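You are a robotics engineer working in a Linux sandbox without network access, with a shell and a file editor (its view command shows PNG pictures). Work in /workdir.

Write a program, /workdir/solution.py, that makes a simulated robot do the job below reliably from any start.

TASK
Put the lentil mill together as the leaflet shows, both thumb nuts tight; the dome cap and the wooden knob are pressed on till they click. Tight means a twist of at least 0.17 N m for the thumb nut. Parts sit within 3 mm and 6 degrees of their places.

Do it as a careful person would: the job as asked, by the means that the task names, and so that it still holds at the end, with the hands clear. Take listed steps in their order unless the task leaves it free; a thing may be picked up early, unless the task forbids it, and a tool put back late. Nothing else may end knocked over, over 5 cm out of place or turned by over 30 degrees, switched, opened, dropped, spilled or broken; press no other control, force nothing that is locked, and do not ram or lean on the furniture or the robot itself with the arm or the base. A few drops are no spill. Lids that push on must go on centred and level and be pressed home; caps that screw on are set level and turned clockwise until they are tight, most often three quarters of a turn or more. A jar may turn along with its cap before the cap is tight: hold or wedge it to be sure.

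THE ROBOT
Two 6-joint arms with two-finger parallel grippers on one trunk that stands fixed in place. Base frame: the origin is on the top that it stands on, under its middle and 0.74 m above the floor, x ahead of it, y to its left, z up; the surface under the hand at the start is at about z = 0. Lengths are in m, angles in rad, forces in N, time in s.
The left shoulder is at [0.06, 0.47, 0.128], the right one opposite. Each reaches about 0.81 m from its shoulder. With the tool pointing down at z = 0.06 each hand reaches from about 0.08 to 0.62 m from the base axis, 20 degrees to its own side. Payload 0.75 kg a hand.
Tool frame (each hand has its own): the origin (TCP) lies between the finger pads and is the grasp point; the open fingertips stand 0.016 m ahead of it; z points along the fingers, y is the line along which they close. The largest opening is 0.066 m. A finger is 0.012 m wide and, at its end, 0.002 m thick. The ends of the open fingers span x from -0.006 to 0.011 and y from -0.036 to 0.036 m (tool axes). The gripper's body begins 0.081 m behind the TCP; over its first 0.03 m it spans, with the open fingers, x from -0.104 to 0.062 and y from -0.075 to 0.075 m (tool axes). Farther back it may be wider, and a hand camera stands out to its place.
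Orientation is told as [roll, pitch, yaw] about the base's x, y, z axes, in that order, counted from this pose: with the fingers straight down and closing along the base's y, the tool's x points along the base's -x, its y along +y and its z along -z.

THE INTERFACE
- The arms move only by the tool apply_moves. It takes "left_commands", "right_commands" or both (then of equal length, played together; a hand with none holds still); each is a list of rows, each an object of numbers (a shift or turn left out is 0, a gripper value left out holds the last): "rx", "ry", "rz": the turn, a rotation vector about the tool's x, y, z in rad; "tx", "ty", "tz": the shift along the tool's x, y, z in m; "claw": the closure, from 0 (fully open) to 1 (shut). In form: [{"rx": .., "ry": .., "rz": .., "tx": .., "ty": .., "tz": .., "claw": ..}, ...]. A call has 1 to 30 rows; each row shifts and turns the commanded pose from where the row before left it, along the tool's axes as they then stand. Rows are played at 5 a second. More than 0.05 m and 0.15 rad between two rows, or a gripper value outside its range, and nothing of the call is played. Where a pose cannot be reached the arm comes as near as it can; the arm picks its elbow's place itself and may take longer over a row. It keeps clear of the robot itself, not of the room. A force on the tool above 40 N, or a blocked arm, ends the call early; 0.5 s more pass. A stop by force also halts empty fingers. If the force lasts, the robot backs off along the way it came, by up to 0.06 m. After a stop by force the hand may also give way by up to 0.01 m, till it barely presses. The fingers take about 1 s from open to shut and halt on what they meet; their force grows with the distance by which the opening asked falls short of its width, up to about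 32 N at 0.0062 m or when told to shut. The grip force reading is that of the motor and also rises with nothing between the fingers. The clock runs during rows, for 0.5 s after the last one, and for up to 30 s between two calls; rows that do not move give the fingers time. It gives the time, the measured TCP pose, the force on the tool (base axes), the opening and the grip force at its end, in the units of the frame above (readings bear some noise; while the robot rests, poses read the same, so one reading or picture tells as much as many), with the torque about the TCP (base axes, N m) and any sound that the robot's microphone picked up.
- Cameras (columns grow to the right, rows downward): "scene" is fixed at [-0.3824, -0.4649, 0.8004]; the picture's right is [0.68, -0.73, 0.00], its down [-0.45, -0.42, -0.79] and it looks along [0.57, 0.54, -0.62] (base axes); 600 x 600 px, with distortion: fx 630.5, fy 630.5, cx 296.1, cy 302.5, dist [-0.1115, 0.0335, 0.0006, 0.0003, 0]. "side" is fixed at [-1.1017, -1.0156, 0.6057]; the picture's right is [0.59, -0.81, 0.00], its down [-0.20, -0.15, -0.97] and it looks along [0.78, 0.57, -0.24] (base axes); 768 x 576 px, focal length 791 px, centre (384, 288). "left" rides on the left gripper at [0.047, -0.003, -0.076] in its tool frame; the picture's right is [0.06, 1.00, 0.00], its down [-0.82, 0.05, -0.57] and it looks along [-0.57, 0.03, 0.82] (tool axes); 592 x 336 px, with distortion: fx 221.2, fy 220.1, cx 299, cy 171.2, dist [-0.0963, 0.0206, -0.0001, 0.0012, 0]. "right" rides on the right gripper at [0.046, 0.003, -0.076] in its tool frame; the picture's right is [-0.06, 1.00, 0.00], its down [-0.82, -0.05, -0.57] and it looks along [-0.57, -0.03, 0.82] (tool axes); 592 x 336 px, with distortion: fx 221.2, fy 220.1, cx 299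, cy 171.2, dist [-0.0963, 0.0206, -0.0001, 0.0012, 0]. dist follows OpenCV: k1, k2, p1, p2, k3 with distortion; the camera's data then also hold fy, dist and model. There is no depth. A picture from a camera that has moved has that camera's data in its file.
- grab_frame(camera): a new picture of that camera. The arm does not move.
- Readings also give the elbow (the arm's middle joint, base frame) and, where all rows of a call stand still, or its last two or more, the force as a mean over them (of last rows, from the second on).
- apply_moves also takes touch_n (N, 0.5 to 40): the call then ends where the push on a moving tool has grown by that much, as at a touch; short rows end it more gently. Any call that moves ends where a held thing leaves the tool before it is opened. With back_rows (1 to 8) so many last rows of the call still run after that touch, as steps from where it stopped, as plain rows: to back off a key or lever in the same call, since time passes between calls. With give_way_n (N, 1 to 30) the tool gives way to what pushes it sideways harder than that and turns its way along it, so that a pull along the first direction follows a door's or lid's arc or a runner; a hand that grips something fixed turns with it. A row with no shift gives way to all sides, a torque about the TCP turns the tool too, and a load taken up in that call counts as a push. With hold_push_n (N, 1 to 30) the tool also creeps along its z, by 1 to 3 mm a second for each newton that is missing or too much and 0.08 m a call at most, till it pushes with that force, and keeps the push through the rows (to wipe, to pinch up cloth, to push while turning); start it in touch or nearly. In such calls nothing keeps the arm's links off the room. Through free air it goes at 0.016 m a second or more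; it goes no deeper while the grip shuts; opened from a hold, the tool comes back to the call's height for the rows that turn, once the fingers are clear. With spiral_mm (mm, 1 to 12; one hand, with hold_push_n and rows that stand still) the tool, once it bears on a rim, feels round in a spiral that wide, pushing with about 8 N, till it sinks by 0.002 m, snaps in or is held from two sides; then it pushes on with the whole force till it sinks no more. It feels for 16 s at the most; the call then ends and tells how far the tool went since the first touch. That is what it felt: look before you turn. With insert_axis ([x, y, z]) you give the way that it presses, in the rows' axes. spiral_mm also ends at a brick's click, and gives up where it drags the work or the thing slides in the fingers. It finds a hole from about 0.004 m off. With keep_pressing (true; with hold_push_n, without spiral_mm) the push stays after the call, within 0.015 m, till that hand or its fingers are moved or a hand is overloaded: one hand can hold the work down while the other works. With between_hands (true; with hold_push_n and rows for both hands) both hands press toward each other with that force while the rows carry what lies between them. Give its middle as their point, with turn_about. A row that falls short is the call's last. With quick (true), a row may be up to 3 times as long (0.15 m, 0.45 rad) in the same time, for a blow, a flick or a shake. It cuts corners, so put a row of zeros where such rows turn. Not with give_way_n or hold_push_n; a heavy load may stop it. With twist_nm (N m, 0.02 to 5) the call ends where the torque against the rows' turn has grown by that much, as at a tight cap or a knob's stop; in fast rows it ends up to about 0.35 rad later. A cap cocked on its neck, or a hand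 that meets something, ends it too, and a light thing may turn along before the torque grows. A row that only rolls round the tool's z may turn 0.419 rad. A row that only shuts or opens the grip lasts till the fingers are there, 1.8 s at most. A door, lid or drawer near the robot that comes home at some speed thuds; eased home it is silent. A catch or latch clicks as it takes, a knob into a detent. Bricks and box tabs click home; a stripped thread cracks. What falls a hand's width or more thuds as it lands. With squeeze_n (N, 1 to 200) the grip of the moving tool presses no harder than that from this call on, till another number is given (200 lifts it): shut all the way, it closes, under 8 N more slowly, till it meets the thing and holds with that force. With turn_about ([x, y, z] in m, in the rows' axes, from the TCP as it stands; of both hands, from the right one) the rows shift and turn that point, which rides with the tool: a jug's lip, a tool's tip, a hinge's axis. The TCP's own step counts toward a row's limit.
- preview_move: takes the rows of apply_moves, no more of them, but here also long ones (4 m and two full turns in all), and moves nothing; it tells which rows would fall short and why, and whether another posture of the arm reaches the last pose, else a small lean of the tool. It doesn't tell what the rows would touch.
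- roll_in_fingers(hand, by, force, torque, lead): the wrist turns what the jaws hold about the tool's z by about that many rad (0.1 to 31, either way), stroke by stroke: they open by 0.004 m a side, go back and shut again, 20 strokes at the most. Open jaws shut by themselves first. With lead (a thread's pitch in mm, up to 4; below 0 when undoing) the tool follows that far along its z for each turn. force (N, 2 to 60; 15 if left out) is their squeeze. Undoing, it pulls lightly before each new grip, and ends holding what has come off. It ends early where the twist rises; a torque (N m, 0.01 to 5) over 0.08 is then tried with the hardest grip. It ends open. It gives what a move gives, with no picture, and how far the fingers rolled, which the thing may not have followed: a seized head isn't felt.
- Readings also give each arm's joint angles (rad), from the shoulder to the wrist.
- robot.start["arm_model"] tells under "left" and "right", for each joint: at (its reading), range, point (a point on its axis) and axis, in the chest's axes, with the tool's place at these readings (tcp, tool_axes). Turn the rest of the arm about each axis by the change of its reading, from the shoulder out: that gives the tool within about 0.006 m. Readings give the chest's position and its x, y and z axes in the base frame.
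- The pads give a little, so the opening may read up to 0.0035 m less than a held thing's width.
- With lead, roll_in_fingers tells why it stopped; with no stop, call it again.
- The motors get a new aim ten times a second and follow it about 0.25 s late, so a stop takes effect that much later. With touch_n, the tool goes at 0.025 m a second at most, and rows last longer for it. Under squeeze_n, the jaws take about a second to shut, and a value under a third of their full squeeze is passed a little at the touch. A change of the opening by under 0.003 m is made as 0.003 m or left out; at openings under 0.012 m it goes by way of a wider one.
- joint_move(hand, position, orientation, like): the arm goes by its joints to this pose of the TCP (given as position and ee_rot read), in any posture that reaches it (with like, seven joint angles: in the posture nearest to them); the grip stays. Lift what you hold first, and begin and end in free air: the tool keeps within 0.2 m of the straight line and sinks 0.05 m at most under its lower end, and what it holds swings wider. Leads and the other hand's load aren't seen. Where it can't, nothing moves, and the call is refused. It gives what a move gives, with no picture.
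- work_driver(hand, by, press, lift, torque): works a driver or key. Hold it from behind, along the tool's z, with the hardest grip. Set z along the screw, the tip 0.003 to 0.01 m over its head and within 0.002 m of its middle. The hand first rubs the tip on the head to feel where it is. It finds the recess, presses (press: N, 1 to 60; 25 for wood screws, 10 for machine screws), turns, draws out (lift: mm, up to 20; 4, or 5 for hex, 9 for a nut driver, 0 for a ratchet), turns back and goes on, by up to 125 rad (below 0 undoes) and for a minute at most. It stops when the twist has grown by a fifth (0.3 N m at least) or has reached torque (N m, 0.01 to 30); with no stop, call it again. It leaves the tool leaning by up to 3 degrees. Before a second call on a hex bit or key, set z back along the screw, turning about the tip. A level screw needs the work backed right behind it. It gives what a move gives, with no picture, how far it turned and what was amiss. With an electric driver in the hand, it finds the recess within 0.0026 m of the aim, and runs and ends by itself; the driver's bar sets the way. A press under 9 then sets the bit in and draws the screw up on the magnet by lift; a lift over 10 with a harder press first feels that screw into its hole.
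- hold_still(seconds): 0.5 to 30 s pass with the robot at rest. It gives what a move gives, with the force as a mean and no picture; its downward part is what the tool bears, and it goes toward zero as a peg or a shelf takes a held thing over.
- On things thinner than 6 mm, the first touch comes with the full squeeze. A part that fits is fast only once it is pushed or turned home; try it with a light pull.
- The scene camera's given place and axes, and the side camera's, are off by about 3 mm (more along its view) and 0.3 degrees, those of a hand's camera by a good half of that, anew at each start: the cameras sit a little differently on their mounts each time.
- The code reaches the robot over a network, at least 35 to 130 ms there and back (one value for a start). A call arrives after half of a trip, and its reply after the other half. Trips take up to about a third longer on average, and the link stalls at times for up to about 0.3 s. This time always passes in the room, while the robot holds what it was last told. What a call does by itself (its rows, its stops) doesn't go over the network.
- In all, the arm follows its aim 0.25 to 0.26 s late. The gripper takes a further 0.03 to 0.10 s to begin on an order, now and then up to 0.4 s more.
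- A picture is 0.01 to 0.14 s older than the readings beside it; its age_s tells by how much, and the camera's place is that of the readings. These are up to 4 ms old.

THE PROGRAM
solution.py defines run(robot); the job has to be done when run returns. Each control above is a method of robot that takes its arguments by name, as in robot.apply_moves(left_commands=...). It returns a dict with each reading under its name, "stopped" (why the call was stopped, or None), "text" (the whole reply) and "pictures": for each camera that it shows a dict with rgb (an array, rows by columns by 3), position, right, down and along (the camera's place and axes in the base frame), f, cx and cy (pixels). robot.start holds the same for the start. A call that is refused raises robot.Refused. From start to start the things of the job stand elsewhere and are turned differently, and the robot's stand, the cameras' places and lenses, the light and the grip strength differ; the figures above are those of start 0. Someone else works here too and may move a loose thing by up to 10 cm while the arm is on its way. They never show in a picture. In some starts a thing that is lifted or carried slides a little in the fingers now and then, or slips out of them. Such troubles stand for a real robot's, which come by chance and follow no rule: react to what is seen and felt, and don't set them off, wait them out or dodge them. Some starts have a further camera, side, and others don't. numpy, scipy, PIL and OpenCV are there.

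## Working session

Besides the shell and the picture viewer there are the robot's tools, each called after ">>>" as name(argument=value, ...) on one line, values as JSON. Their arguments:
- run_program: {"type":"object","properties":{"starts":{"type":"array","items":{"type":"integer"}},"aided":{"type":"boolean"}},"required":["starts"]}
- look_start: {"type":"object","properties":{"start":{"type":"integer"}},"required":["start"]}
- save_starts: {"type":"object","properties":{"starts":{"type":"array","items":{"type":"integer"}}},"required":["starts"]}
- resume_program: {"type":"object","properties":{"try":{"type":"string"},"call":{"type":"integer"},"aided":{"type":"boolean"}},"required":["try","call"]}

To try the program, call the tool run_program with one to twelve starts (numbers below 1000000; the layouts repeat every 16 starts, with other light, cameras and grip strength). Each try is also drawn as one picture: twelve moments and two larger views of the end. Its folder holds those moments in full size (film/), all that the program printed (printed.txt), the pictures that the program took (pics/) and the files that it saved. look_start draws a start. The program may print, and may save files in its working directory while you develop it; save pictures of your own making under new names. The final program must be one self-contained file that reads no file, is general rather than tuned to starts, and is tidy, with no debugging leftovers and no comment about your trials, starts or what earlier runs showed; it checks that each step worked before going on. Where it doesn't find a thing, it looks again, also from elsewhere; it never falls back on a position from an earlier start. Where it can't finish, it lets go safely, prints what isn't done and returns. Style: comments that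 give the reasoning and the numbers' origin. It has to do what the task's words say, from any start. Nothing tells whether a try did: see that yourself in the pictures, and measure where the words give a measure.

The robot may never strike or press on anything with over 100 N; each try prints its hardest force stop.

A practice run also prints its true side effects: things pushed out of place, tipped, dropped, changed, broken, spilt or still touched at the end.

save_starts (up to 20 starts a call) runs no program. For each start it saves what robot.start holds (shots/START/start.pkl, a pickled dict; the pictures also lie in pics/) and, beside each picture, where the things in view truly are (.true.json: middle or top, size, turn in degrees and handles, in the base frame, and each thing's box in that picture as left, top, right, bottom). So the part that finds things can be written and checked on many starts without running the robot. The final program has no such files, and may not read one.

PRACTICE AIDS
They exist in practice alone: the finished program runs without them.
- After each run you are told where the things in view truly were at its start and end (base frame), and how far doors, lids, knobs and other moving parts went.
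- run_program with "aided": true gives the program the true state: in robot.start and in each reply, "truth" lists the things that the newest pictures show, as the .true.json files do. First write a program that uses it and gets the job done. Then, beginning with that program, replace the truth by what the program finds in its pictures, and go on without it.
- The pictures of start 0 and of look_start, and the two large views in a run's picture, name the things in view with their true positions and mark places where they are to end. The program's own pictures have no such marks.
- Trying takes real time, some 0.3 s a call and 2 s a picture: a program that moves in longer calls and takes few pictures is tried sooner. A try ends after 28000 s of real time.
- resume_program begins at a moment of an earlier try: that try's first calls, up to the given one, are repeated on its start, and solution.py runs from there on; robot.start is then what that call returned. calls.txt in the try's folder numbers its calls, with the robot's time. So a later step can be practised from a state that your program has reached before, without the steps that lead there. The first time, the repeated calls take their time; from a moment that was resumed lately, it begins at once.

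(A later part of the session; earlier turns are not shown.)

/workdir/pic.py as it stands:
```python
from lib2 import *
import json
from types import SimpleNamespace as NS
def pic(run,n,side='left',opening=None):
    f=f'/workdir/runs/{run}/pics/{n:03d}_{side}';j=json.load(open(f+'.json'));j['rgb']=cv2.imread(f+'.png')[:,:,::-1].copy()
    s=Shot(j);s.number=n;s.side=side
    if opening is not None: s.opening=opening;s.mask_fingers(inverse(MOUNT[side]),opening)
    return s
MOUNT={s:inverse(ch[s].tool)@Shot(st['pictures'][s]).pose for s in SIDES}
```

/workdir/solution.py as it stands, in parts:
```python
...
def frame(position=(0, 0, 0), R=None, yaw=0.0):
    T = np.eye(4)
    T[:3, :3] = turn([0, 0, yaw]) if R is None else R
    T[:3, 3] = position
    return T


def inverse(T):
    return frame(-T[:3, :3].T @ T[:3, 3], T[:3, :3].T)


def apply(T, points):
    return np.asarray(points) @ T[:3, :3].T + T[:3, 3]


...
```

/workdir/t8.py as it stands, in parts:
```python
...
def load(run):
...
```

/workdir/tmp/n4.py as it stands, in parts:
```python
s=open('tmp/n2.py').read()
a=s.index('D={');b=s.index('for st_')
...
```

>>> run_program(starts=[201,202,203,204,205,206,207,208,209,210,211,212])

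```text
start 201: the program ran to its end; ended at 1261 s after 663 calls; force stops 0; side effects: none; picture: runs/046_start201/film.png
truly, at the start (base frame, m): flour drawer middle [0.202, 0.225, 0.019], turned 104.0 degrees; spindle middle [0.404, -0.074, 0.059], turned -89.0 degrees; cone burr middle [0.23, 0.103, 0.01], turned 110.0 degrees; ring burr middle [0.304, -0.121, 0.01], turned 14.0 degrees; hopper middle [0.302, 0.425, 0.018], turned 176.0 degrees; spacer collar middle [0.401, -0.218, 0.005], turned -65.0 degrees; mill crank middle [0.403, -0.141, 0.013], turned -23.0 degrees; thumb nut middle [0.378, 0.242, 0.008], turned 34.0 degrees; thumb nut middle [0.207, 0.021, 0.008], turned 124.0 degrees; dome cap middle [0.233, -0.243, 0.007], turned 128.0 degrees; wooden knob middle [0.221, -0.062, 0.015], turned 76.0 degrees; spindle block middle [0.404, -0.074, 0.009], turned -89.0 degrees; mill leaflet middle [0.568, -0.018, 0.133], turned -92.0 degrees; red tape gun middle [0.364, -0.365, 0.029], turned 0.0 degrees
truly, at the end (base frame, m): flour drawer middle [0.326, 0.069, 0.027], turned -90.0 degrees; spindle middle [0.345, 0.07, 0.098], turned -90.0 degrees; cone burr middle [0.345, 0.07, 0.076], turned 90.0 degrees; ring burr middle [0.345, 0.07, 0.076], turned 90.0 degrees; hopper middle [0.345, 0.07, 0.104], turned -90.0 degrees; spacer collar middle [0.345, 0.07, 0.127], turned -147.0 degrees; mill crank middle [0.346, 0.038, 0.143], turned -90.0 degrees; thumb nut middle [0.345, 0.0, 0.098], turned -74.0 degrees; thumb nut middle [0.345, 0.14, 0.098], turned 2.0 degrees; dome cap middle [0.345, 0.07, 0.151], turned 172.0 degrees; wooden knob middle [0.346, 0.005, 0.155], turned -179.0 degrees; wheat box middle [0.382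, -0.491, 0.02], turned -92.0 degrees; red tape gun middle [0.364, -0.365, 0.029], turned 0.0 degrees; mung bean box middle [0.308, -0.491, 0.02], turned -88.0 degrees; cress seed box middle [0.456, -0.491, 0.02], turned -94.0 degrees; red pepper tin middle [0.232, -0.491, 0.02], turned -90.0 degrees
truly, parts that move: brown carton left wall turns from 90 (shut) to 0 (open) degrees: 2 at the start, 2 to 2 on the way, 2 at the end
Mishap with the dome cap: something lies where the dome cap was to stand
The mill is put together.

start 202: the program ran to its end; ended at 1974 s after 1032 calls; force stops 0; side effects: none; picture: runs/046_start202/film.png
truly, at the start (base frame, m): flour drawer middle [0.168, 0.179, 0.019], turned -7.0 degrees; spindle middle [0.386, -0.073, 0.059], turned -89.0 degrees; cone burr middle [0.389, -0.145, 0.01], turned -136.0 degrees; ring burr middle [0.132, -0.056, 0.01], turned 162.0 degrees; hopper middle [0.327, 0.391, 0.018], turned -39.0 degrees; spacer collar middle [0.376, 0.25, 0.005], turned -157.0 degrees; mill crank middle [0.189, -0.161, 0.013], turned 137.0 degrees; thumb nut middle [0.272, -0.114, 0.008], turned -144.0 degrees; thumb nut middle [0.261, 0.036, 0.008], turned 21.0 degrees; dome cap middle [0.219, 0.045, 0.007], turned 160.0 degrees; wooden knob middle [0.27, -0.025, 0.015], turned 165.0 degrees; spindle block middle [0.386, -0.073, 0.009], turned -89.0 degrees; mill leaflet middle [0.617, 0.153, 0.133], turned -90.0 degrees; red tape gun middle [0.364, -0.365, 0.029], turned 0.0 degrees
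truly, at the end (base frame, m): flour drawer middle [0.326, 0.069, 0.027], turned -90.0 degrees; spindle middle [0.345, 0.069, 0.098], turned -89.0 degrees; cone burr middle [0.345, 0.07, 0.076], turned 89.0 degrees; ring burr middle [0.345, 0.07, 0.076], turned -90.0 degrees; hopper middle [0.345, 0.069, 0.104], turned -90.0 degrees; spacer collar middle [0.345, 0.069, 0.128], turned 141.0 degrees; mill crank middle [0.345, 0.036, 0.143], turned -89.0 degrees; thumb nut middle [0.345, 0.0, 0.098], turned -101.0 degrees; thumb nut middle [0.345, 0.14, 0.098], turned 179.0 degrees; dome cap middle [0.345, 0.068, 0.152], turned 109.0 degrees; wooden knob middle [0.346, 0.003, 0.154], turned -61.0 degrees; wheat box middle [0.382, -0.491, 0.02], turned -92.0 degrees; red tape gun middle [0.364, -0.365, 0.029], turned 0.0 degrees; mung bean box middle [0.308, -0.491, 0.02], turned -88.0 degrees; cress seed box middle [0.456, -0.491, 0.02], turned -94.0 degrees; red pepper tin middle [0.232, -0.491, 0.02], turned -90.0 degrees
truly, parts that move: brown carton left bottom flap turns from 90 (shut) to 0 (open) degrees: 0 at the start, 0 to 0 on the way, 0 at the end; brown carton left wall turns from 90 (shut) to 0 (open) degrees: 2 at the start, 2 to 2 on the way, 2 at the end
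Mishap with the flour drawer: stopped in row 6 (left hand): the held thing left the tool
Mishap with the flour drawer: stopped in row 6 (left hand): the held thing left the tool
Mishap with the thumb nut: stopped in row 6 (right hand): the held thing left the tool
Mishap with the thumb nut: stopped in row 6 (left hand): the held thing left the tool
Mishap with the thumb nut: the fingers did not close on the thumb nut
Mishap with the wooden knob: the crank is not where the knob belongs
The mill is put together.

start 203: the program ran to its end; ended at 1253 s after 699 calls; force stops 0; side effects: none; picture: runs/046_start203/film.png
truly, at the start (base frame, m): flour drawer middle [0.411, 0.22, 0.019], turned -30.0 degrees; spindle middle [0.349, -0.132, 0.059], turned -79.0 degrees; cone burr middle [0.199, -0.013, 0.01], turned -105.0 degrees; ring burr middle [0.167, -0.123, 0.01], turned 51.0 degrees; hopper middle [0.401, 0.391, 0.018], turned 121.0 degrees; spacer collar middle [0.251, 0.03, 0.005], turned 78.0 degrees; mill crank middle [0.276, -0.261, 0.013], turned 7.0 degrees; thumb nut middle [0.269, -0.086, 0.008], turned -122.0 degrees; thumb nut middle [0.227, 0.151, 0.008], turned 166.0 degrees; dome cap middle [0.396, -0.242, 0.007], turned 4.0 degrees; wooden knob middle [0.419, -0.172, 0.015], turned 151.0 degrees; spindle block middle [0.349, -0.132, 0.009], turned -79.0 degrees; mill leaflet middle [0.585, 0.06, 0.133], turned -92.0 degrees; red tape gun middle [0.364, -0.365, 0.029], turned 0.0 degrees
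truly, at the end (base frame, m): flour drawer middle [0.326, 0.07, 0.027], turned -90.0 degrees; spindle middle [0.345, 0.069, 0.098], turned -90.0 degrees; cone burr middle [0.345, 0.07, 0.076], turned 0.0 degrees; ring burr middle [0.346, 0.07, 0.076], turned 90.0 degrees; hopper middle [0.345, 0.07, 0.104], turned 90.0 degrees; spacer collar middle [0.345, 0.069, 0.128], turned -178.0 degrees; mill crank middle [0.345, 0.037, 0.143], turned -90.0 degrees; thumb nut middle [0.345, 0.0, 0.098], turned -118.0 degrees; thumb nut middle [0.345, 0.14, 0.098], turned 76.0 degrees; dome cap middle [0.345, 0.068, 0.152], turned 169.0 degrees; wooden knob middle [0.345, 0.003, 0.154], turned -152.0 degrees; wheat box middle [0.382, -0.491, 0.02], turned -92.0 degrees; mung bean box middle [0.308, -0.491, 0.02], turned -88.0 degrees; red tape gun middle [0.364, -0.365, 0.029], turned 0.0 degrees; cress seed box middle [0.456, -0.491, 0.02], turned -94.0 degrees; red pepper tin middle [0.232, -0.491, 0.02], turned -90.0 degrees
The mill is put together.

start 204: the program ran to its end; ended at 1379 s after 754 calls; force stops 0; side effects: none; picture: runs/046_start204/film.png
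truly, at the start (base frame, m): flour drawer middle [0.154, 0.159, 0.019], turned -102.0 degrees; spindle middle [0.367, -0.077, 0.059], turned -89.0 degrees; cone burr middle [0.462, -0.251, 0.01], turned -24.0 degrees; ring burr middle [0.352, -0.155, 0.01], turned 4.0 degrees; hopper middle [0.237, 0.38, 0.018], turned 124.0 degrees; spacer collar middle [0.45, -0.159, 0.005], turned 113.0 degrees; mill crank middle [0.262, -0.094, 0.013], turned -52.0 degrees; thumb nut middle [0.235, 0.02, 0.008], turned -88.0 degrees; thumb nut middle [0.471, 0.38, 0.008], turned 80.0 degrees; dome cap middle [0.095, 0.003, 0.007], turned -28.0 degrees; wooden knob middle [0.082, -0.143, 0.015], turned 160.0 degrees; spindle block middle [0.367, -0.077, 0.009], turned -89.0 degrees; mill leaflet middle [0.594, 0.085, 0.133], turned -94.0 degrees; red tape gun middle [0.364, -0.365, 0.029], turned 0.0 degrees
truly, at the end (base frame, m): flour drawer middle [0.326, 0.07, 0.027], turned -90.0 degrees; spindle middle [0.344, 0.069, 0.098], turned -89.0 degrees; cone burr middle [0.344, 0.07, 0.076], turned -179.0 degrees; ring burr middle [0.346, 0.07, 0.076], turned 90.0 degrees; hopper middle [0.345, 0.069, 0.104], turned 90.0 degrees; spacer collar middle [0.344, 0.069, 0.128], turned -51.0 degrees; mill crank middle [0.345, 0.037, 0.143], turned -89.0 degrees; thumb nut middle [0.345, 0.0, 0.098], turned -129.0 degrees; thumb nut middle [0.345, 0.14, 0.098], turned 2.0 degrees; dome cap middle [0.344, 0.068, 0.152], turned 46.0 degrees; wooden knob middle [0.345, 0.003, 0.154], turned 95.0 degrees; wheat box middle [0.382, -0.491, 0.02], turned -92.0 degrees; red tape gun middle [0.364, -0.365, 0.029], turned 0.0 degrees; mung bean box middle [0.308, -0.491, 0.02], turned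 -88.0 degrees; cress seed box middle [0.456, -0.491, 0.02], turned -94.0 degrees; red pepper tin middle [0.232, -0.491, 0.02], turned -90.0 degrees
truly, parts that move: brown carton left wall turns from 90 (shut) to 0 (open) degrees: 2 at the start, 2 to 2 on the way, 2 at the end; brown carton left bottom flap turns from 90 (shut) to 0 (open) degrees: 0 at the start, 0 to 0 on the way, 0 at the end
Mishap with the mill crank: the mill crank is not where it was
The mill is put together.

start 205: the program ran to its end; ended at 1552 s after 872 calls; force stops 0; side effects: none; picture: runs/046_start205/film.png
truly, at the start (base frame, m): flour drawer middle [0.207, 0.171, 0.019], turned -62.0 degrees; spindle middle [0.463, -0.079, 0.059], turned -57.0 degrees; cone burr middle [0.416, -0.168, 0.01], turned -68.0 degrees; ring burr middle [0.234, 0.005, 0.01], turned 119.0 degrees; hopper middle [0.265, 0.299, 0.018], turned 9.0 degrees; spacer collar middle [0.155, -0.102, 0.005], turned -14.0 degrees; mill crank middle [0.337, -0.099, 0.013], turned 123.0 degrees; thumb nut middle [0.461, 0.373, 0.008], turned -56.0 degrees; thumb nut middle [0.49, 0.043, 0.008], turned 156.0 degrees; dome cap middle [0.265, -0.093, 0.007], turned -36.0 degrees; wooden knob middle [0.468, -0.154, 0.015], turned 17.0 degrees; spindle block middle [0.463, -0.079, 0.009], turned -57.0 degrees; mill leaflet middle [0.625, 0.099, 0.133], turned -88.0 degrees; red tape gun middle [0.364, -0.365, 0.029], turned 0.0 degrees
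truly, at the end (base frame, m): flour drawer middle [0.326, 0.07, 0.027], turned -90.0 degrees; spindle middle [0.345, 0.069, 0.098], turned -88.0 degrees; cone burr middle [0.345, 0.07, 0.076], turned -178.0 degrees; ring burr middle [0.346, 0.07, 0.076], turned -90.0 degrees; hopper middle [0.345, 0.069, 0.104], turned 90.0 degrees; spacer collar middle [0.345, 0.069, 0.127], turned 122.0 degrees; mill crank middle [0.346, 0.037, 0.143], turned -88.0 degrees; thumb nut middle [0.345, 0.14, 0.098], turned -165.0 degrees; thumb nut middle [0.345, 0.0, 0.098], turned 58.0 degrees; dome cap middle [0.345, 0.068, 0.152], turned -4.0 degrees; wooden knob middle [0.346, 0.003, 0.154], turned 91.0 degrees; wheat box middle [0.382, -0.491, 0.02], turned -92.0 degrees; red tape gun middle [0.364, -0.365, 0.029], turned 0.0 degrees; mung bean box middle [0.308, -0.491, 0.02], turned -88.0 degrees; cress seed box middle [0.456, -0.491, 0.02], turned -94.0 degrees; red pepper tin middle [0.232, -0.491, 0.02], turned -90.0 degrees
Mishap with the thumb nut: stopped in row 7 (left hand): the held thing left the tool
Mishap with the thumb nut: stopped in row 1 (left hand): the held thing left the tool
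The mill is put together.

start 206: the program ran to its end; ended at 1052 s after 606 calls; force stops 0; side effects: none; picture: runs/046_start206/film.png
truly, at the start (base frame, m): flour drawer middle [0.203, 0.27, 0.019], turned -90.0 degrees; spindle middle [0.463, -0.051, 0.059], turned -117.0 degrees; cone burr middle [0.223, -0.061, 0.01], turned 110.0 degrees; ring burr middle [0.2, 0.075, 0.01], turned -94.0 degrees; hopper middle [0.235, 0.433, 0.018], turned 85.0 degrees; spacer collar middle [0.228, 0.169, 0.005], turned 51.0 degrees; mill crank middle [0.526, -0.17, 0.013], turned -148.0 degrees; thumb nut middle [0.331, 0.279, 0.008], turned 68.0 degrees; thumb nut middle [0.417, 0.387, 0.008], turned 79.0 degrees; dome cap middle [0.196, -0.163, 0.007], turned -5.0 degrees; wooden knob middle [0.272, -0.215, 0.015], turned -91.0 degrees; mung bean box middle [0.308, -0.441, 0.02], turned -88.0 degrees; red pepper tin middle [0.232, -0.441, 0.02], turned -90.0 degrees; wheat box middle [0.382, -0.441, 0.02], turned -92.0 degrees; brown carton left bottom flap middle [0.258, -0.595, 0.011], turned to 0.0 degrees (shut 90.0, open 0.0); brown carton left wall middle [0.35, -0.595, 0.011], turned to 2.0 degrees (shut 90.0, open 0.0)
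truly, at the end (base frame, m): flour drawer middle [0.326, 0.12, 0.027], turned -90.0 degrees; spindle middle [0.345, 0.12, 0.098], turned -88.0 degrees; cone burr middle [0.345, 0.12, 0.076], turned 92.0 degrees; ring burr middle [0.346, 0.12, 0.076], turned -90.0 degrees; hopper middle [0.345, 0.121, 0.104], turned 90.0 degrees; spacer collar middle [0.345, 0.121, 0.127], turned -6.0 degrees; mill crank middle [0.346, 0.089, 0.143], turned -89.0 degrees; thumb nut middle [0.345, 0.19, 0.098], turned -68.0 degrees; thumb nut middle [0.345, 0.05, 0.098], turned -5.0 degrees; dome cap middle [0.345, 0.12, 0.151], turned -168.0 degrees; wooden knob middle [0.346, 0.055, 0.155], turned -151.0 degrees; wheat box middle [0.382, -0.441, 0.02], turned -92.0 degrees; mung bean box middle [0.308, -0.441, 0.02], turned -88.0 degrees; cress seed box middle [0.456, -0.441, 0.02], turned -94.0 degrees; red tape gun middle [0.364, -0.315, 0.029], turned 0.0 degrees; red pepper tin middle [0.232, -0.441, 0.02], turned -90.0 degrees
truly, parts that move: brown carton left bottom flap turns from 90 (shut) to 0 (open) degrees: 0 at the start, 0 to 0 on the way, 0 at the end; brown carton left wall turns from 90 (shut) to 0 (open) degrees: 2 at the start, 2 to 2 on the way, 2 at the end
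The mill is put together.

start 207: the program ran to its end; ended at 796 s after 416 calls; force stops 0; side effects: none; picture: runs/046_start207/film.png
truly, at the start (base frame, m): flour drawer middle [0.21, 0.224, 0.019], turned 2.0 degrees; spindle middle [0.395, -0.07, 0.059], turned -86.0 degrees; cone burr middle [0.376, 0.238, 0.01], turned 65.0 degrees; ring burr middle [0.089, -0.069, 0.01], turned 1.0 degrees; hopper middle [0.273, 0.387, 0.018], turned -97.0 degrees; spacer collar middle [0.167, 0.073, 0.005], turned 146.0 degrees; mill crank middle [0.376, -0.219, 0.013], turned -143.0 degrees; thumb nut middle [0.44, 0.353, 0.008], turned -31.0 degrees; thumb nut middle [0.17, 0.135, 0.008], turned -49.0 degrees; dome cap middle [0.542, -0.195, 0.007], turned 44.0 degrees; wooden knob middle [0.309, -0.148, 0.015], turned -154.0 degrees; mung bean box middle [0.308, -0.491, 0.02], turned -88.0 degrees; red pepper tin middle [0.232, -0.491, 0.02], turned -90.0 degrees; wheat box middle [0.382, -0.491, 0.02], turned -92.0 degrees; red tape gun middle [0.364, -0.365, 0.029], turned 0.0 degrees; cress seed box middle [0.456, -0.491, 0.02], turned -94.0 degrees
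truly, at the end (base frame, m): flour drawer middle [0.326, 0.07, 0.027], turned -91.0 degrees; spindle middle [0.345, 0.07, 0.098], turned -88.0 degrees; cone burr middle [0.345, 0.114, 0.081], turned 151.0 degrees; ring burr middle [0.089, -0.069, 0.01], turned 1.0 degrees; hopper middle [0.273, 0.387, 0.018], turned -97.0 degrees; spacer collar middle [0.216, -0.041, 0.005], turned 86.0 degrees; mill crank middle [0.376, -0.219, 0.013], turned -143.0 degrees; thumb nut middle [0.44, 0.353, 0.008], turned -31.0 degrees; thumb nut middle [0.17, 0.135, 0.008], turned -49.0 degrees; dome cap middle [0.542, -0.195, 0.007], turned 44.0 degrees; wooden knob middle [0.309, -0.148, 0.015], turned -154.0 degrees; wheat box middle [0.382, -0.491, 0.02], turned -92.0 degrees; mung bean box middle [0.308, -0.491, 0.02], turned -88.0 degrees; red tape gun middle [0.364, -0.365, 0.029], turned 0.0 degrees; cress seed box middle [0.456, -0.491, 0.02], turned -94.0 degrees; red pepper tin middle [0.232, -0.491, 0.02], turned -90.0 degrees
Mishap with the cone burr: stopped in row 10 (left hand): the held thing left the tool
Mishap with the cone burr: the cone burr is not on the mill
Mishap with the cone burr: the cone burr is not where it was
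Mishap with the cone burr: no grip suits the cone burr
A view is left out: no free way for the hand
Mishap with the cone burr: no grip suits the cone burr
Mishap with the cone burr: a move fell short
Mishap with the cone burr: a move fell short
Mishap with the cone burr: a move fell short
Mishap with the cone burr: a move fell short
Mishap with the cone burr: a move fell short
Mishap with the cone burr: a move fell short
Mishap with the cone burr: a move fell short
Mishap with the cone burr: a move fell short
Mishap with the cone burr: a move fell short
Mishap with the cone burr: a move fell short
Mishap with the cone burr: a move fell short
Mishap with the cone burr: a move fell short
Mishap with the cone burr: a move fell short
Mishap with the cone burr: a move fell short
Mishap with the cone burr: a move fell short
Mishap with the cone burr: a move fell short
Mishap with the cone burr: a move fell short
Mishap with the cone burr: a move fell short
Mishap with the cone burr: a move fell short
Mishap with the cone burr: a move fell short
Mishap with the cone burr: a move fell short
Mishap with the cone burr: a move fell short
Mishap with the cone burr: a move fell short
Mishap with the cone burr: a move fell short
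Mishap with the cone burr: a move fell short
Mishap with the cone burr: a move fell short
Mishap with the cone burr: a move fell short
Mishap with the cone burr: a move fell short
Mishap with the cone burr: a move fell short
Giving up: too many mishaps with the cone burr
Not fitted: cone burr, ring burr, hopper, thumb nut, thumb nut, spacer collar, mill crank, dome cap, wooden knob

start 208: the program ran to its end; ended at 1170 s after 639 calls; force stops 0; side effects: none; picture: runs/046_start208/film.png
truly, at the start (base frame, m): flour drawer middle [0.232, 0.301, 0.019], turned 39.0 degrees; spindle middle [0.405, -0.025, 0.059], turned -88.0 degrees; cone burr middle [0.136, -0.068, 0.01], turned 87.0 degrees; ring burr middle [0.275, -0.045, 0.01], turned 70.0 degrees; hopper middle [0.475, 0.406, 0.018], turned -176.0 degrees; spacer collar middle [0.122, -0.147, 0.005], turned 171.0 degrees; mill crank middle [0.164, 0.097, 0.013], turned 18.0 degrees; thumb nut middle [0.208, 0.186, 0.008], turned -146.0 degrees; thumb nut middle [0.363, 0.484, 0.008], turned 163.0 degrees; dome cap middle [0.396, -0.205, 0.007], turned -145.0 degrees; wooden knob middle [0.357, -0.094, 0.015], turned -97.0 degrees; mung bean box middle [0.308, -0.441, 0.02], turned -88.0 degrees; red pepper tin middle [0.232, -0.441, 0.02], turned -90.0 degrees; wheat box middle [0.382, -0.441, 0.02], turned -92.0 degrees; brown carton left bottom flap middle [0.258, -0.595, 0.011], turned to 0.0 degrees (shut 90.0, open 0.0); brown carton left wall middle [0.35, -0.595, 0.011], turned to 2.0 degrees (shut 90.0, open 0.0)
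truly, at the end (base frame, m): flour drawer middle [0.326, 0.119, 0.027], turned -90.0 degrees; spindle middle [0.346, 0.119, 0.098], turned -90.0 degrees; cone burr middle [0.345, 0.12, 0.076], turned 90.0 degrees; ring burr middle [0.345, 0.12, 0.076], turned 90.0 degrees; hopper middle [0.346, 0.119, 0.104], turned -90.0 degrees; spacer collar middle [0.346, 0.119, 0.127], turned 169.0 degrees; mill crank middle [0.346, 0.087, 0.143], turned -90.0 degrees; thumb nut middle [0.345, 0.19, 0.098], turned 127.0 degrees; thumb nut middle [0.345, 0.05, 0.098], turned 70.0 degrees; dome cap middle [0.346, 0.118, 0.152], turned 36.0 degrees; wooden knob middle [0.346, 0.053, 0.154], turned 95.0 degrees; wheat box middle [0.382, -0.441, 0.02], turned -92.0 degrees; mung bean box middle [0.308, -0.441, 0.02], turned -88.0 degrees; cress seed box middle [0.456, -0.441, 0.02], turned -94.0 degrees; red tape gun middle [0.364, -0.315, 0.029], turned 0.0 degrees; red pepper tin middle [0.232, -0.441, 0.02], turned -90.0 degrees
truly, parts that move: brown carton left bottom flap turns from 90 (shut) to 0 (open) degrees: 0 at the start, 0 to 0 on the way, 0 at the end; brown carton left wall turns from 90 (shut) to 0 (open) degrees: 2 at the start, 2 to 2 on the way, 2 at the end
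The mill is put together.

start 209: the program ran to its end; ended at 1245 s after 703 calls; force stops 0; side effects: none; picture: runs/046_start209/film.png
truly, at the start (base frame, m): flour drawer middle [0.366, 0.301, 0.019], turned -83.0 degrees; spindle middle [0.416, -0.093, 0.059], turned -100.0 degrees; cone burr middle [0.396, -0.167, 0.01], turned 67.0 degrees; ring burr middle [0.181, -0.051, 0.01], turned -142.0 degrees; hopper middle [0.371, 0.438, 0.018], turned 14.0 degrees; spacer collar middle [0.225, 0.045, 0.005], turned -36.0 degrees; mill crank middle [0.283, -0.086, 0.013], turned 12.0 degrees; thumb nut middle [0.204, 0.242, 0.008], turned 60.0 degrees; thumb nut middle [0.195, 0.146, 0.008], turned -59.0 degrees; dome cap middle [0.143, -0.131, 0.007], turned -61.0 degrees; wooden knob middle [0.263, -0.221, 0.015], turned -156.0 degrees; spindle block middle [0.416, -0.093, 0.009], turned -100.0 degrees; red tape gun middle [0.364, -0.365, 0.029], turned 0.0 degrees; mill leaflet middle [0.587, 0.139, 0.133], turned -91.0 degrees
truly, at the end (base frame, m): flour drawer middle [0.326, 0.069, 0.027], turned -90.0 degrees; spindle middle [0.346, 0.07, 0.098], turned -93.0 degrees; cone burr middle [0.345, 0.07, 0.076], turned -2.0 degrees; ring burr middle [0.346, 0.07, 0.076], turned -90.0 degrees; hopper middle [0.345, 0.069, 0.104], turned 90.0 degrees; spacer collar middle [0.346, 0.07, 0.127], turned -98.0 degrees; mill crank middle [0.345, 0.038, 0.143], turned -92.0 degrees; thumb nut middle [0.345, 0.14, 0.098], turned -27.0 degrees; thumb nut middle [0.345, 0.0, 0.098], turned -114.0 degrees; dome cap middle [0.346, 0.069, 0.152], turned 40.0 degrees; wooden knob middle [0.344, 0.004, 0.155], turned -115.0 degrees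; wheat box middle [0.382, -0.491, 0.02], turned -92.0 degrees; red tape gun middle [0.364, -0.365, 0.029], turned 0.0 degrees; mung bean box middle [0.308, -0.491, 0.02], turned -88.0 degrees; cress seed box middle [0.456, -0.491, 0.02], turned -94.0 degrees; red pepper tin middle [0.232, -0.491, 0.02], turned -90.0 degrees
The mill is put together.

start 210: the program ran to its end; ended at 1219 s after 681 calls; force stops 0; side effects: none; picture: runs/046_start210/film.png
truly, at the start (base frame, m): flour drawer middle [0.192, 0.134, 0.019], turned 3.0 degrees; spindle middle [0.377, -0.127, 0.059], turned -111.0 degrees; cone burr middle [0.268, -0.084, 0.01], turned 51.0 degrees; ring burr middle [0.184, 0.007, 0.01], turned -34.0 degrees; hopper middle [0.254, 0.347, 0.018], turned 147.0 degrees; spacer collar middle [0.429, 0.126, 0.005], turned 83.0 degrees; mill crank middle [0.24, -0.241, 0.013], turned 168.0 degrees; thumb nut middle [0.428, 0.194, 0.008], turned -164.0 degrees; thumb nut middle [0.382, 0.242, 0.008], turned -101.0 degrees; dome cap middle [0.271, -0.13, 0.007], turned -1.0 degrees; wooden knob middle [0.395, -0.25, 0.015], turned 77.0 degrees; spindle block middle [0.377, -0.127, 0.009], turned -111.0 degrees; mill leaflet middle [0.591, 0.018, 0.133], turned -98.0 degrees; red tape gun middle [0.364, -0.365, 0.029], turned 0.0 degrees; mung bean box middle [0.308, -0.491, 0.02], turned -88.0 degrees; wheat box middle [0.382, -0.491, 0.02], turned -92.0 degrees
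truly, at the end (base frame, m): flour drawer middle [0.326, 0.069, 0.027], turned -90.0 degrees; spindle middle [0.345, 0.07, 0.098], turned -89.0 degrees; cone burr middle [0.345, 0.07, 0.076], turned -90.0 degrees; ring burr middle [0.346, 0.07, 0.076], turned 90.0 degrees; hopper middle [0.345, 0.069, 0.104], turned 90.0 degrees; spacer collar middle [0.345, 0.069, 0.127], turned 26.0 degrees; mill crank middle [0.345, 0.038, 0.143], turned -90.0 degrees; thumb nut middle [0.345, 0.0, 0.098], turned 52.0 degrees; thumb nut middle [0.345, 0.14, 0.098], turned -180.0 degrees; dome cap middle [0.345, 0.069, 0.151], turned 29.0 degrees; wooden knob middle [0.345, 0.004, 0.155], turned 167.0 degrees; wheat box middle [0.382, -0.491, 0.02], turned -92.0 degrees; mung bean box middle [0.308, -0.491, 0.02], turned -88.0 degrees; red tape gun middle [0.364, -0.365, 0.029], turned 0.0 degrees; cress seed box middle [0.456, -0.491, 0.02], turned -94.0 degrees; red pepper tin middle [0.232, -0.491, 0.02], turned -90.0 degrees
truly, parts that move: brown carton left wall turns from 90 (shut) to 0 (open) degrees: 2 at the start, 2 to 2 on the way, 2 at the end
The mill is put together.

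start 211: the program ran to its end; ended at 1213 s after 672 calls; force stops 0; side effects: none; picture: runs/046_start211/film.png
truly, at the start (base frame, m): flour drawer middle [0.236, 0.251, 0.019], turned -106.0 degrees; spindle middle [0.288, -0.087, 0.059], turned -88.0 degrees; cone burr middle [0.23, 0.014, 0.01], turned 3.0 degrees; ring burr middle [0.33, -0.258, 0.01], turned 80.0 degrees; hopper middle [0.412, 0.326, 0.018], turned 1.0 degrees; spacer collar middle [0.47, -0.198, 0.005], turned -4.0 degrees; mill crank middle [0.185, 0.074, 0.013], turned 95.0 degrees; thumb nut middle [0.45, 0.204, 0.008], turned 112.0 degrees; thumb nut middle [0.462, 0.132, 0.008], turned -93.0 degrees; dome cap middle [0.392, -0.076, 0.007], turned -164.0 degrees; wooden knob middle [0.239, -0.156, 0.015], turned -104.0 degrees; spindle block middle [0.288, -0.087, 0.009], turned -88.0 degrees; mill leaflet middle [0.61, 0.014, 0.133], turned -90.0 degrees; red tape gun middle [0.364, -0.365, 0.029], turned 0.0 degrees
truly, at the end (base frame, m): flour drawer middle [0.326, 0.069, 0.027], turned -90.0 degrees; spindle middle [0.345, 0.07, 0.098], turned -89.0 degrees; cone burr middle [0.345, 0.07, 0.076], turned -89.0 degrees; ring burr middle [0.346, 0.07, 0.076], turned 90.0 degrees; hopper middle [0.345, 0.07, 0.104], turned 90.0 degrees; spacer collar middle [0.345, 0.07, 0.127], turned -168.0 degrees; mill crank middle [0.345, 0.039, 0.143], turned -90.0 degrees; thumb nut middle [0.345, 0.0, 0.098], turned 14.0 degrees; thumb nut middle [0.345, 0.14, 0.098], turned -178.0 degrees; dome cap middle [0.345, 0.07, 0.151], turned 2.0 degrees; wooden knob middle [0.345, 0.005, 0.155], turned -1.0 degrees; wheat box middle [0.382, -0.491, 0.02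], turned -92.0 degrees; red tape gun middle [0.364, -0.365, 0.029], turned 0.0 degrees; mung bean box middle [0.308, -0.491, 0.02], turned -88.0 degrees; cress seed box middle [0.456, -0.491, 0.02], turned -94.0 degrees; red pepper tin middle [0.232, -0.491, 0.02], turned -90.0 degrees
The mill is put together.

start 212: the program ran to its end; ended at 1644 s after 859 calls; force stops 1, the hardest at 40 N; side effects: none; picture: runs/046_start212/film.png
truly, at the start (base frame, m): flour drawer middle [0.212, 0.166, 0.019], turned -168.0 degrees; spindle middle [0.436, -0.083, 0.059], turned -107.0 degrees; cone burr middle [0.136, 0.05, 0.01], turned -53.0 degrees; ring burr middle [0.255, -0.099, 0.01], turned -169.0 degrees; hopper middle [0.238, 0.349, 0.018], turned -34.0 degrees; spacer collar middle [0.375, -0.27, 0.005], turned -171.0 degrees; mill crank middle [0.148, -0.16, 0.013], turned 92.0 degrees; thumb nut middle [0.448, 0.194, 0.008], turned 62.0 degrees; thumb nut middle [0.242, 0.062, 0.008], turned 110.0 degrees; dome cap middle [0.449, 0.135, 0.007], turned 3.0 degrees; wooden knob middle [0.318, -0.072, 0.015], turned -24.0 degrees; spindle block middle [0.436, -0.083, 0.009], turned -107.0 degrees; mill leaflet middle [0.584, 0.121, 0.133], turned -89.0 degrees; red tape gun middle [0.364, -0.365, 0.029], turned 0.0 degrees
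truly, at the end (base frame, m): flour drawer middle [0.326, 0.069, 0.027], turned -90.0 degrees; spindle middle [0.345, 0.069, 0.098], turned 91.0 degrees; cone burr middle [0.345, 0.069, 0.076], turned -179.0 degrees; ring burr middle [0.346, 0.07, 0.076], turned -90.0 degrees; hopper middle [0.345, 0.069, 0.104], turned -90.0 degrees; spacer collar middle [0.345, 0.069, 0.127], turned -14.0 degrees; mill crank middle [0.345, 0.037, 0.143], turned -89.0 degrees; thumb nut middle [0.345, 0.0, 0.098], turned 3.0 degrees; thumb nut middle [0.345, 0.14, 0.098], turned 136.0 degrees; dome cap middle [0.345, 0.068, 0.152], turned -57.0 degrees; wooden knob middle [0.345, 0.003, 0.154], turned -87.0 degrees; wheat box middle [0.382, -0.491, 0.02], turned -92.0 degrees; red tape gun middle [0.364, -0.365, 0.029], turned 0.0 degrees; mung bean box middle [0.308, -0.491, 0.02], turned -88.0 degrees; cress seed box middle [0.456, -0.491, 0.02], turned -94.0 degrees; red pepper tin middle [0.232, -0.491, 0.02], turned -90.0 degrees
Mishap with the spindle: stopped in row 6 (left hand): the held thing left the tool
Mishap with the spindle: stopped in row 5 (right hand): the force on the tool passed its limit at 40 N (the readings are from after the stop)
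The mill is put together.
```

```bash
cd /workdir; export PYTHONPATH=/workdir:$PYTHONPATH OPENBLAS_NUM_THREADS=1; python3 - <<'EOF'
s=open('tmp/n2.py').read()
i=s.index('D={');j=s.index('for st_')
s=s[:i]+"""D={201:([(378,242,34),(207,21,124)],{0:-74,140:2}),202:([(272,-114,-144),(261,36,21)],{0:-101,140:179}),
203:([(269,-86,-122),(227,151,166)],{0:-118,140:76}),204:([(235,20,-88),(471,380,80)],{0:-129,140:2}),
205:([(461,373,-56),(490,43,156)],{140:-165,0:58}),206:([(331,279,68),(417,387,79)],{190:-68,50:-5}),
208:([(208,186,-146),(363,484,163)],{190:127,50:70}),209:([(204,242,60),(195,146,-59)],{140:-27,0:-114}),
210:([(428,194,-164),(382,242,-101)],{0:52,140:-180}),211:([(450,204,112),(462,132,-93)],{0:14,140:-178}),
212:([(448,194,62),(242,62,110)],{0:3,140:136})}
"""+s[j:].replace('045_','046_')
open('tmp/n5.py','w').write(s)
EOF
python3 tmp/n5.py; tail -75 runs/046_start207/calls.txt | cut -c1-200; grep -n "fell short" src/*.py
```

```text
201 [(0, 1, 33), (140, 2, 32)]
202 [(0, 7, -4), (0, 8, -136)]
203 [(0, 2, 26), (140, 1, 29)]
204 [(0, 2, 29), (140, 1, 20)]
205 [(140, 2, 19), (0, 2, 24)]
206 [(190, 1, 31), (50, 1, 24)]
208 [(190, 1, 28), (50, 1, 34)]
209 [(140, 1, 26), (0, 1, 23)]
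210 [(0, 1, 25), (140, 1, 19)]
211 [(0, 1, 25), (140, 1, 26)]
212 [(0, 1, 28), (140, 4, -40)]
342 693.2 s grab_frame
343 695.8 s joint_move
344 697.2 s apply_moves
345 697.3 s grab_frame
346 700.2 s joint_move
347 701.3 s joint_move
348 704.9 s apply_moves
349 705.0 s grab_frame
350 708.7 s joint_move
351 710.0 s apply_moves
352 710.1 s grab_frame
353 713.0 s joint_move
354 719.7 s apply_moves
355 722.3 s apply_moves
356 722.4 s grab_frame
357 725.2 s joint_move
358 726.5 s apply_moves
359 727.5 s joint_move
360 729.0 s apply_moves
361 730.0 s joint_move
362 731.1 s apply_moves
363 732.1 s joint_move
364 733.2 s apply_moves
365 734.3 s joint_move
366 735.4 s apply_moves
367 736.5 s joint_move
368 737.6 s apply_moves
369 738.7 s joint_move
370 739.8 s apply_moves
371 741.0 s joint_move
372 742.0 s apply_moves
373 743.2 s joint_move
374 744.3 s apply_moves
375 745.5 s joint_move
376 746.5 s apply_moves
377 747.7 s joint_move
378 748.8 s apply_moves
379 750.0 s joint_move
380 751.1 s apply_moves
381 752.2 s joint_move
382 753.3 s apply_moves
383 754.5 s joint_move
384 755.6 s apply_moves
385 756.8 s joint_move
386 757.8 s apply_moves
387 759.1 s joint_move
388 760.2 s apply_moves
389 761.4 s joint_move
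390 762.5 s apply_moves
391 763.7 s joint_move
392 764.8 s apply_moves
393 766.1 s joint_move
394 767.1 s apply_moves
395 768.4 s joint_move
396 769.5 s apply_moves
397 770.7 s joint_move
398 771.8 s apply_moves
399 773.1 s joint_move
400 774.1 s apply_moves
401 775.4 s joint_move
402 776.4 s apply_moves
403 777.8 s joint_move
404 778.8 s apply_moves
405 780.1 s joint_move
406 781.1 s apply_moves
407 782.5 s joint_move
408 783.5 s apply_moves
409 784.8 s joint_move
410 785.8 s apply_moves
411 787.1 s joint_move
412 788.2 s apply_moves
413 789.5 s joint_move
414 790.5 s apply_moves
415 791.3 s joint_move
416 796.1 s apply_moves
src/f_arm.py:105:                raise Trouble(self.reply['stopped'] or 'a move fell short')
```

View /workdir/runs/046_start207/film.png

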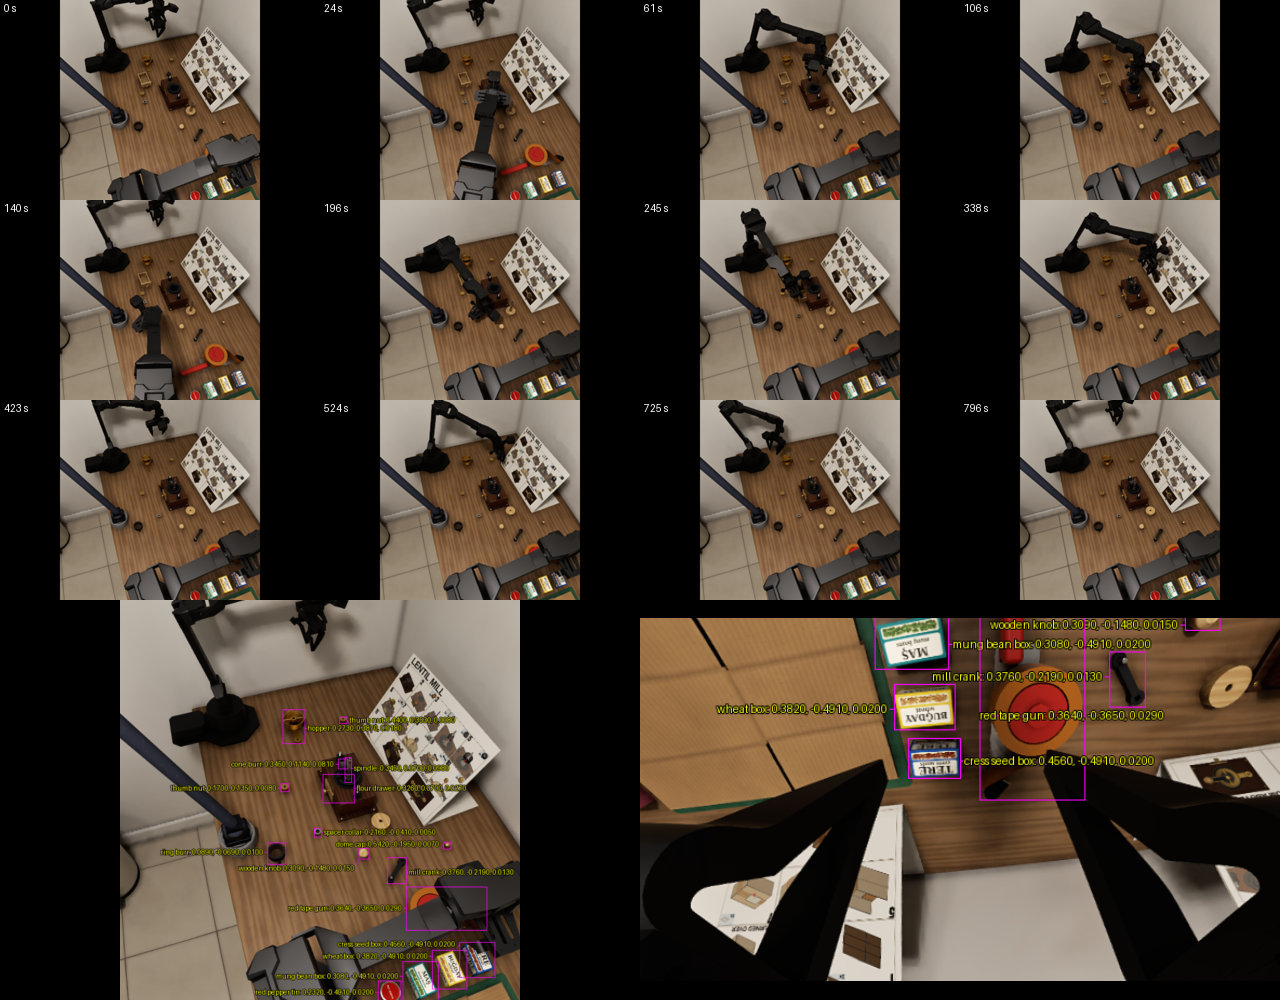

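```bash
cd /workdir && export PYTHONPATH=/workdir:$PYTHONPATH OPENBLAS_NUM_THREADS=1; cat > tmp/n6.py <<'EOF'
from pic import *
import os
d='runs/046_start212/pics'
for f in sorted((f for f in os.listdir(d) if f.endswith(('left.json','right.json'))),key=lambda f:int(f.split('_')[0])):
    j=json.load(open(f'{d}/{f}'));side=f.split('_')[1][:-5]
    t=frame(j['position'],np.array([j['right'],j['down'],j['along']]).T)@inverse(MOUNT[side])
    p=apply(t,(0,0,0.009))*1e3
    if p[2]<125: print(f,p.round(),round(np.degrees(np.arctan2(-t[0,1],t[1,1]))),round(np.degrees(np.arccos(-t[2,2]))))
EOF
python3 tmp/n6.py; cmp solution.py runs/046_start212/solution.py && echo same; grep -n -i "DEV\|truth\|open(\|pickle" solution.py | head
```

```text
091_right.json [243.  58.  43.] 21 3
094_right.json [243.  60.  17.] 20 3
099_right.json [201. -42.  35.] 81 3
117_left.json [228.  92.  62.] -63 21
120_left.json [229.  63.  72.] 75 24
125_left.json [231.  76.  42.] -138 2
129_left.json [232.  79.  15.] -139 2
133_left.json [223. -12.  41.] 4 2
147_right.json [217. -35.  73.] 75 23
150_right.json [232. -22.  71.] -175 21
157_left.json [216. 184.  62.] -74 5
163_left.json [212. 184.  20.] -74 4
167_left.json [225.  72.  53.] 4 2
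170_left.json [227.  76.  33.] 4 2
183_left.json [244.  74.  65.] 4 1
196_left.json [276.  75.  64.] 4 1
209_left.json [441. -80.  70.] -59 36
233_right.json [ 156. -181.   63.] 108 21
236_right.json [ 334. -120.   66.] 58 22
239_right.json [ 366. -114.   67.] 165 21
243_right.json [ 378. -102.   52.] 178 44
259_right.json [ 339. -122.   59.] 57 22
262_right.json [ 364. -116.   65.] 165 21
266_right.json [ 382. -108.   50.] 178 37
268_right.json [ 378. -108.   44.] 178 37
273_right.json [ 376. -107.   17.] 178 37
277_right.json [163. 198.  53.] 111 57
290_left.json [189. 213. 106.] -126 23
294_left.json [193. 204. 106.] -176 24
303_left.json [180. 207.  68.] 31 2
310_left.json [349.  71. 124.] -86 2
316_left.json [348.  71. 112.] -86 2
322_left.json [147.  56.  42.] 11 13
326_left.json [142.  55.  11.] 11 13
343_left.json [348.  74.  77.] -116 12
344_left.json [348.  74.  77.] -116 12
350_left.json [263. -96.  53.] -76 11
353_left.json [259. -96.  18.] -75 10
359_left.json [351.  75.  96.] 4 9
366_left.json [352.  75.  86.] 4 8
367_left.json [352.  75.  86.] 4 8
373_left.json [244. 351.  57.] 60 7
376_left.json [240. 354.  31.] 60 7
391_left.json [351.  73. 121.] 4 7
399_right.json [210. -28.  50.] -84 45
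403_right.json [211. -24.  55.] 95 45
408_right.json [210. -30.  48.] -85 39
410_right.json [206. -28.  43.] -83 39
415_right.json [207. -27.   9.] -83 39
420_right.json [147.  80.  46.] 126 50
433_left.json [166.  98.  60.] -101 22
436_left.json [175.  81.  67.] 174 24
440_left.json [165.  84.  35.] 4 7
443_left.json [162.  84.  12.] 4 7
447_left.json [219.  43.  43.] -26 7
458_left.json [216.  63.  59.] -65 21
461_left.json [250.  40.  92.] -180 24
464_left.json [221.  46.  44.] -161 1
466_left.json [219.  48.  37.] -161 2
471_left.json [219.  49.  16.] -161 2
477_left.json [347. 144. 117.] -56 2
611_left.json [450. 192.  45.] -86 1
614_left.json [450. 196.  15.] -86 2
620_left.json [347.   4. 113.] -117 2
629_left.json [347.   4. 108.] -116 1
725_right.json [ 382. -274.   35.] 96 2
727_right.json [ 378. -268.   32.] 96 2
731_right.json [ 376. -273.    7.] 96 2
735_right.json [221.  40.  42.] 155 2
746_left.json [221.  46.  40.] -161 0
748_left.json [218.  44.  32.] -161 2
751_left.json [218.  43.   7.] -161 2
782_right.json [ 154. -163.   53.] 97 5
787_right.json [ 150. -166.   10.] 98 4
791_right.json [199.  17.  38.] -174 4
802_left.json [204.  24.  54.] -176 1
809_left.json [204.  23.   9.] -176 2
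828_left.json [458. 136.  46.] 4 5
831_left.json [455. 137.   8.] 4 5
847_right.json [ 329. -128.   56.] 65 2
854_right.json [ 327. -126.   16.] 66 2
858_right.json [218.  41.  49.] 65 3
868_left.json [226.  44.  57.] 4 11
875_left.json [224.  44.  19.] 4 11
same
```

View /workdir/runs/046_start212/film.png

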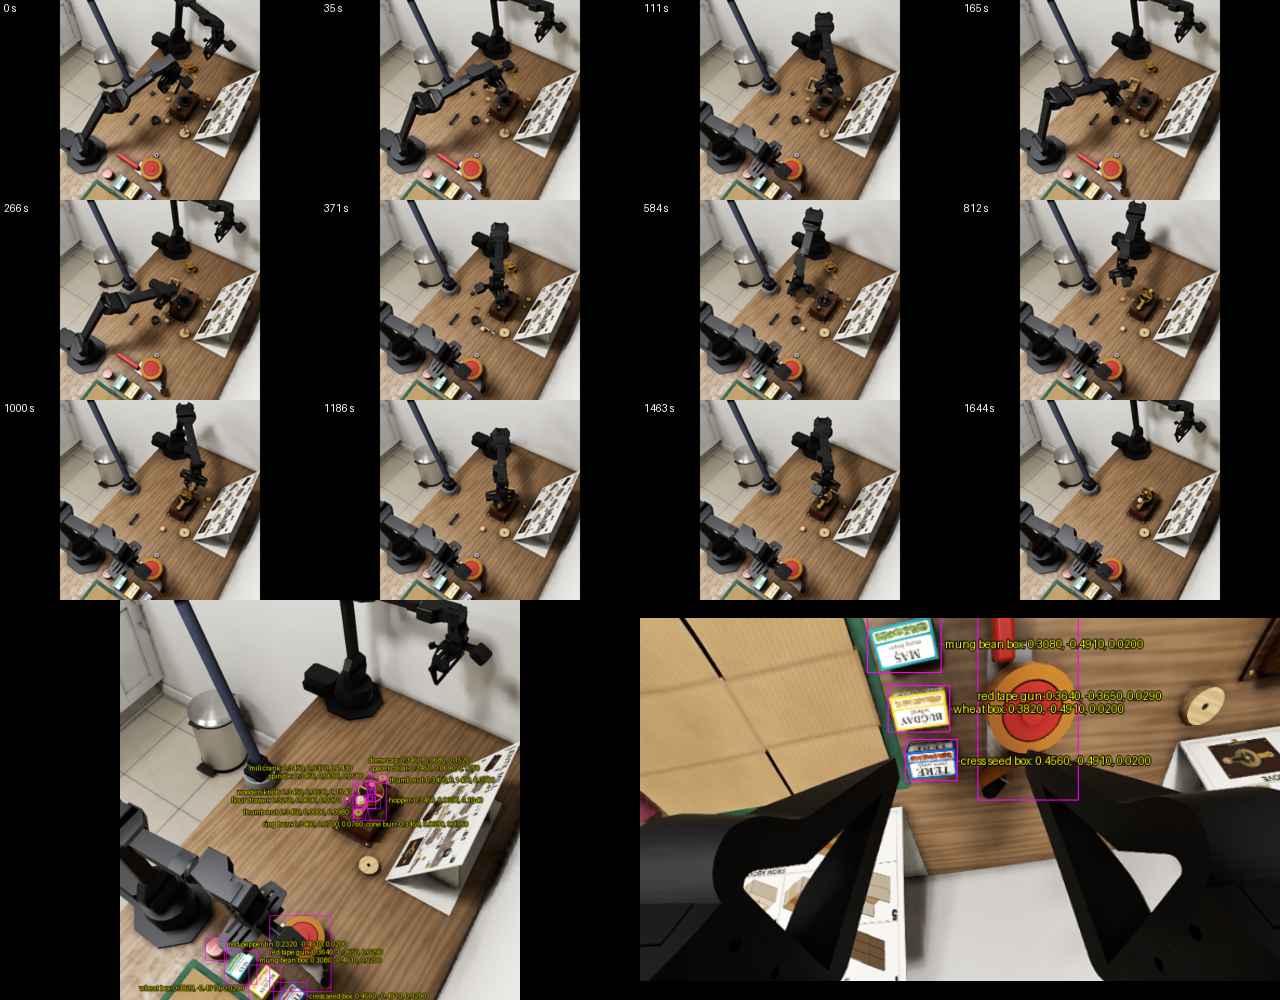

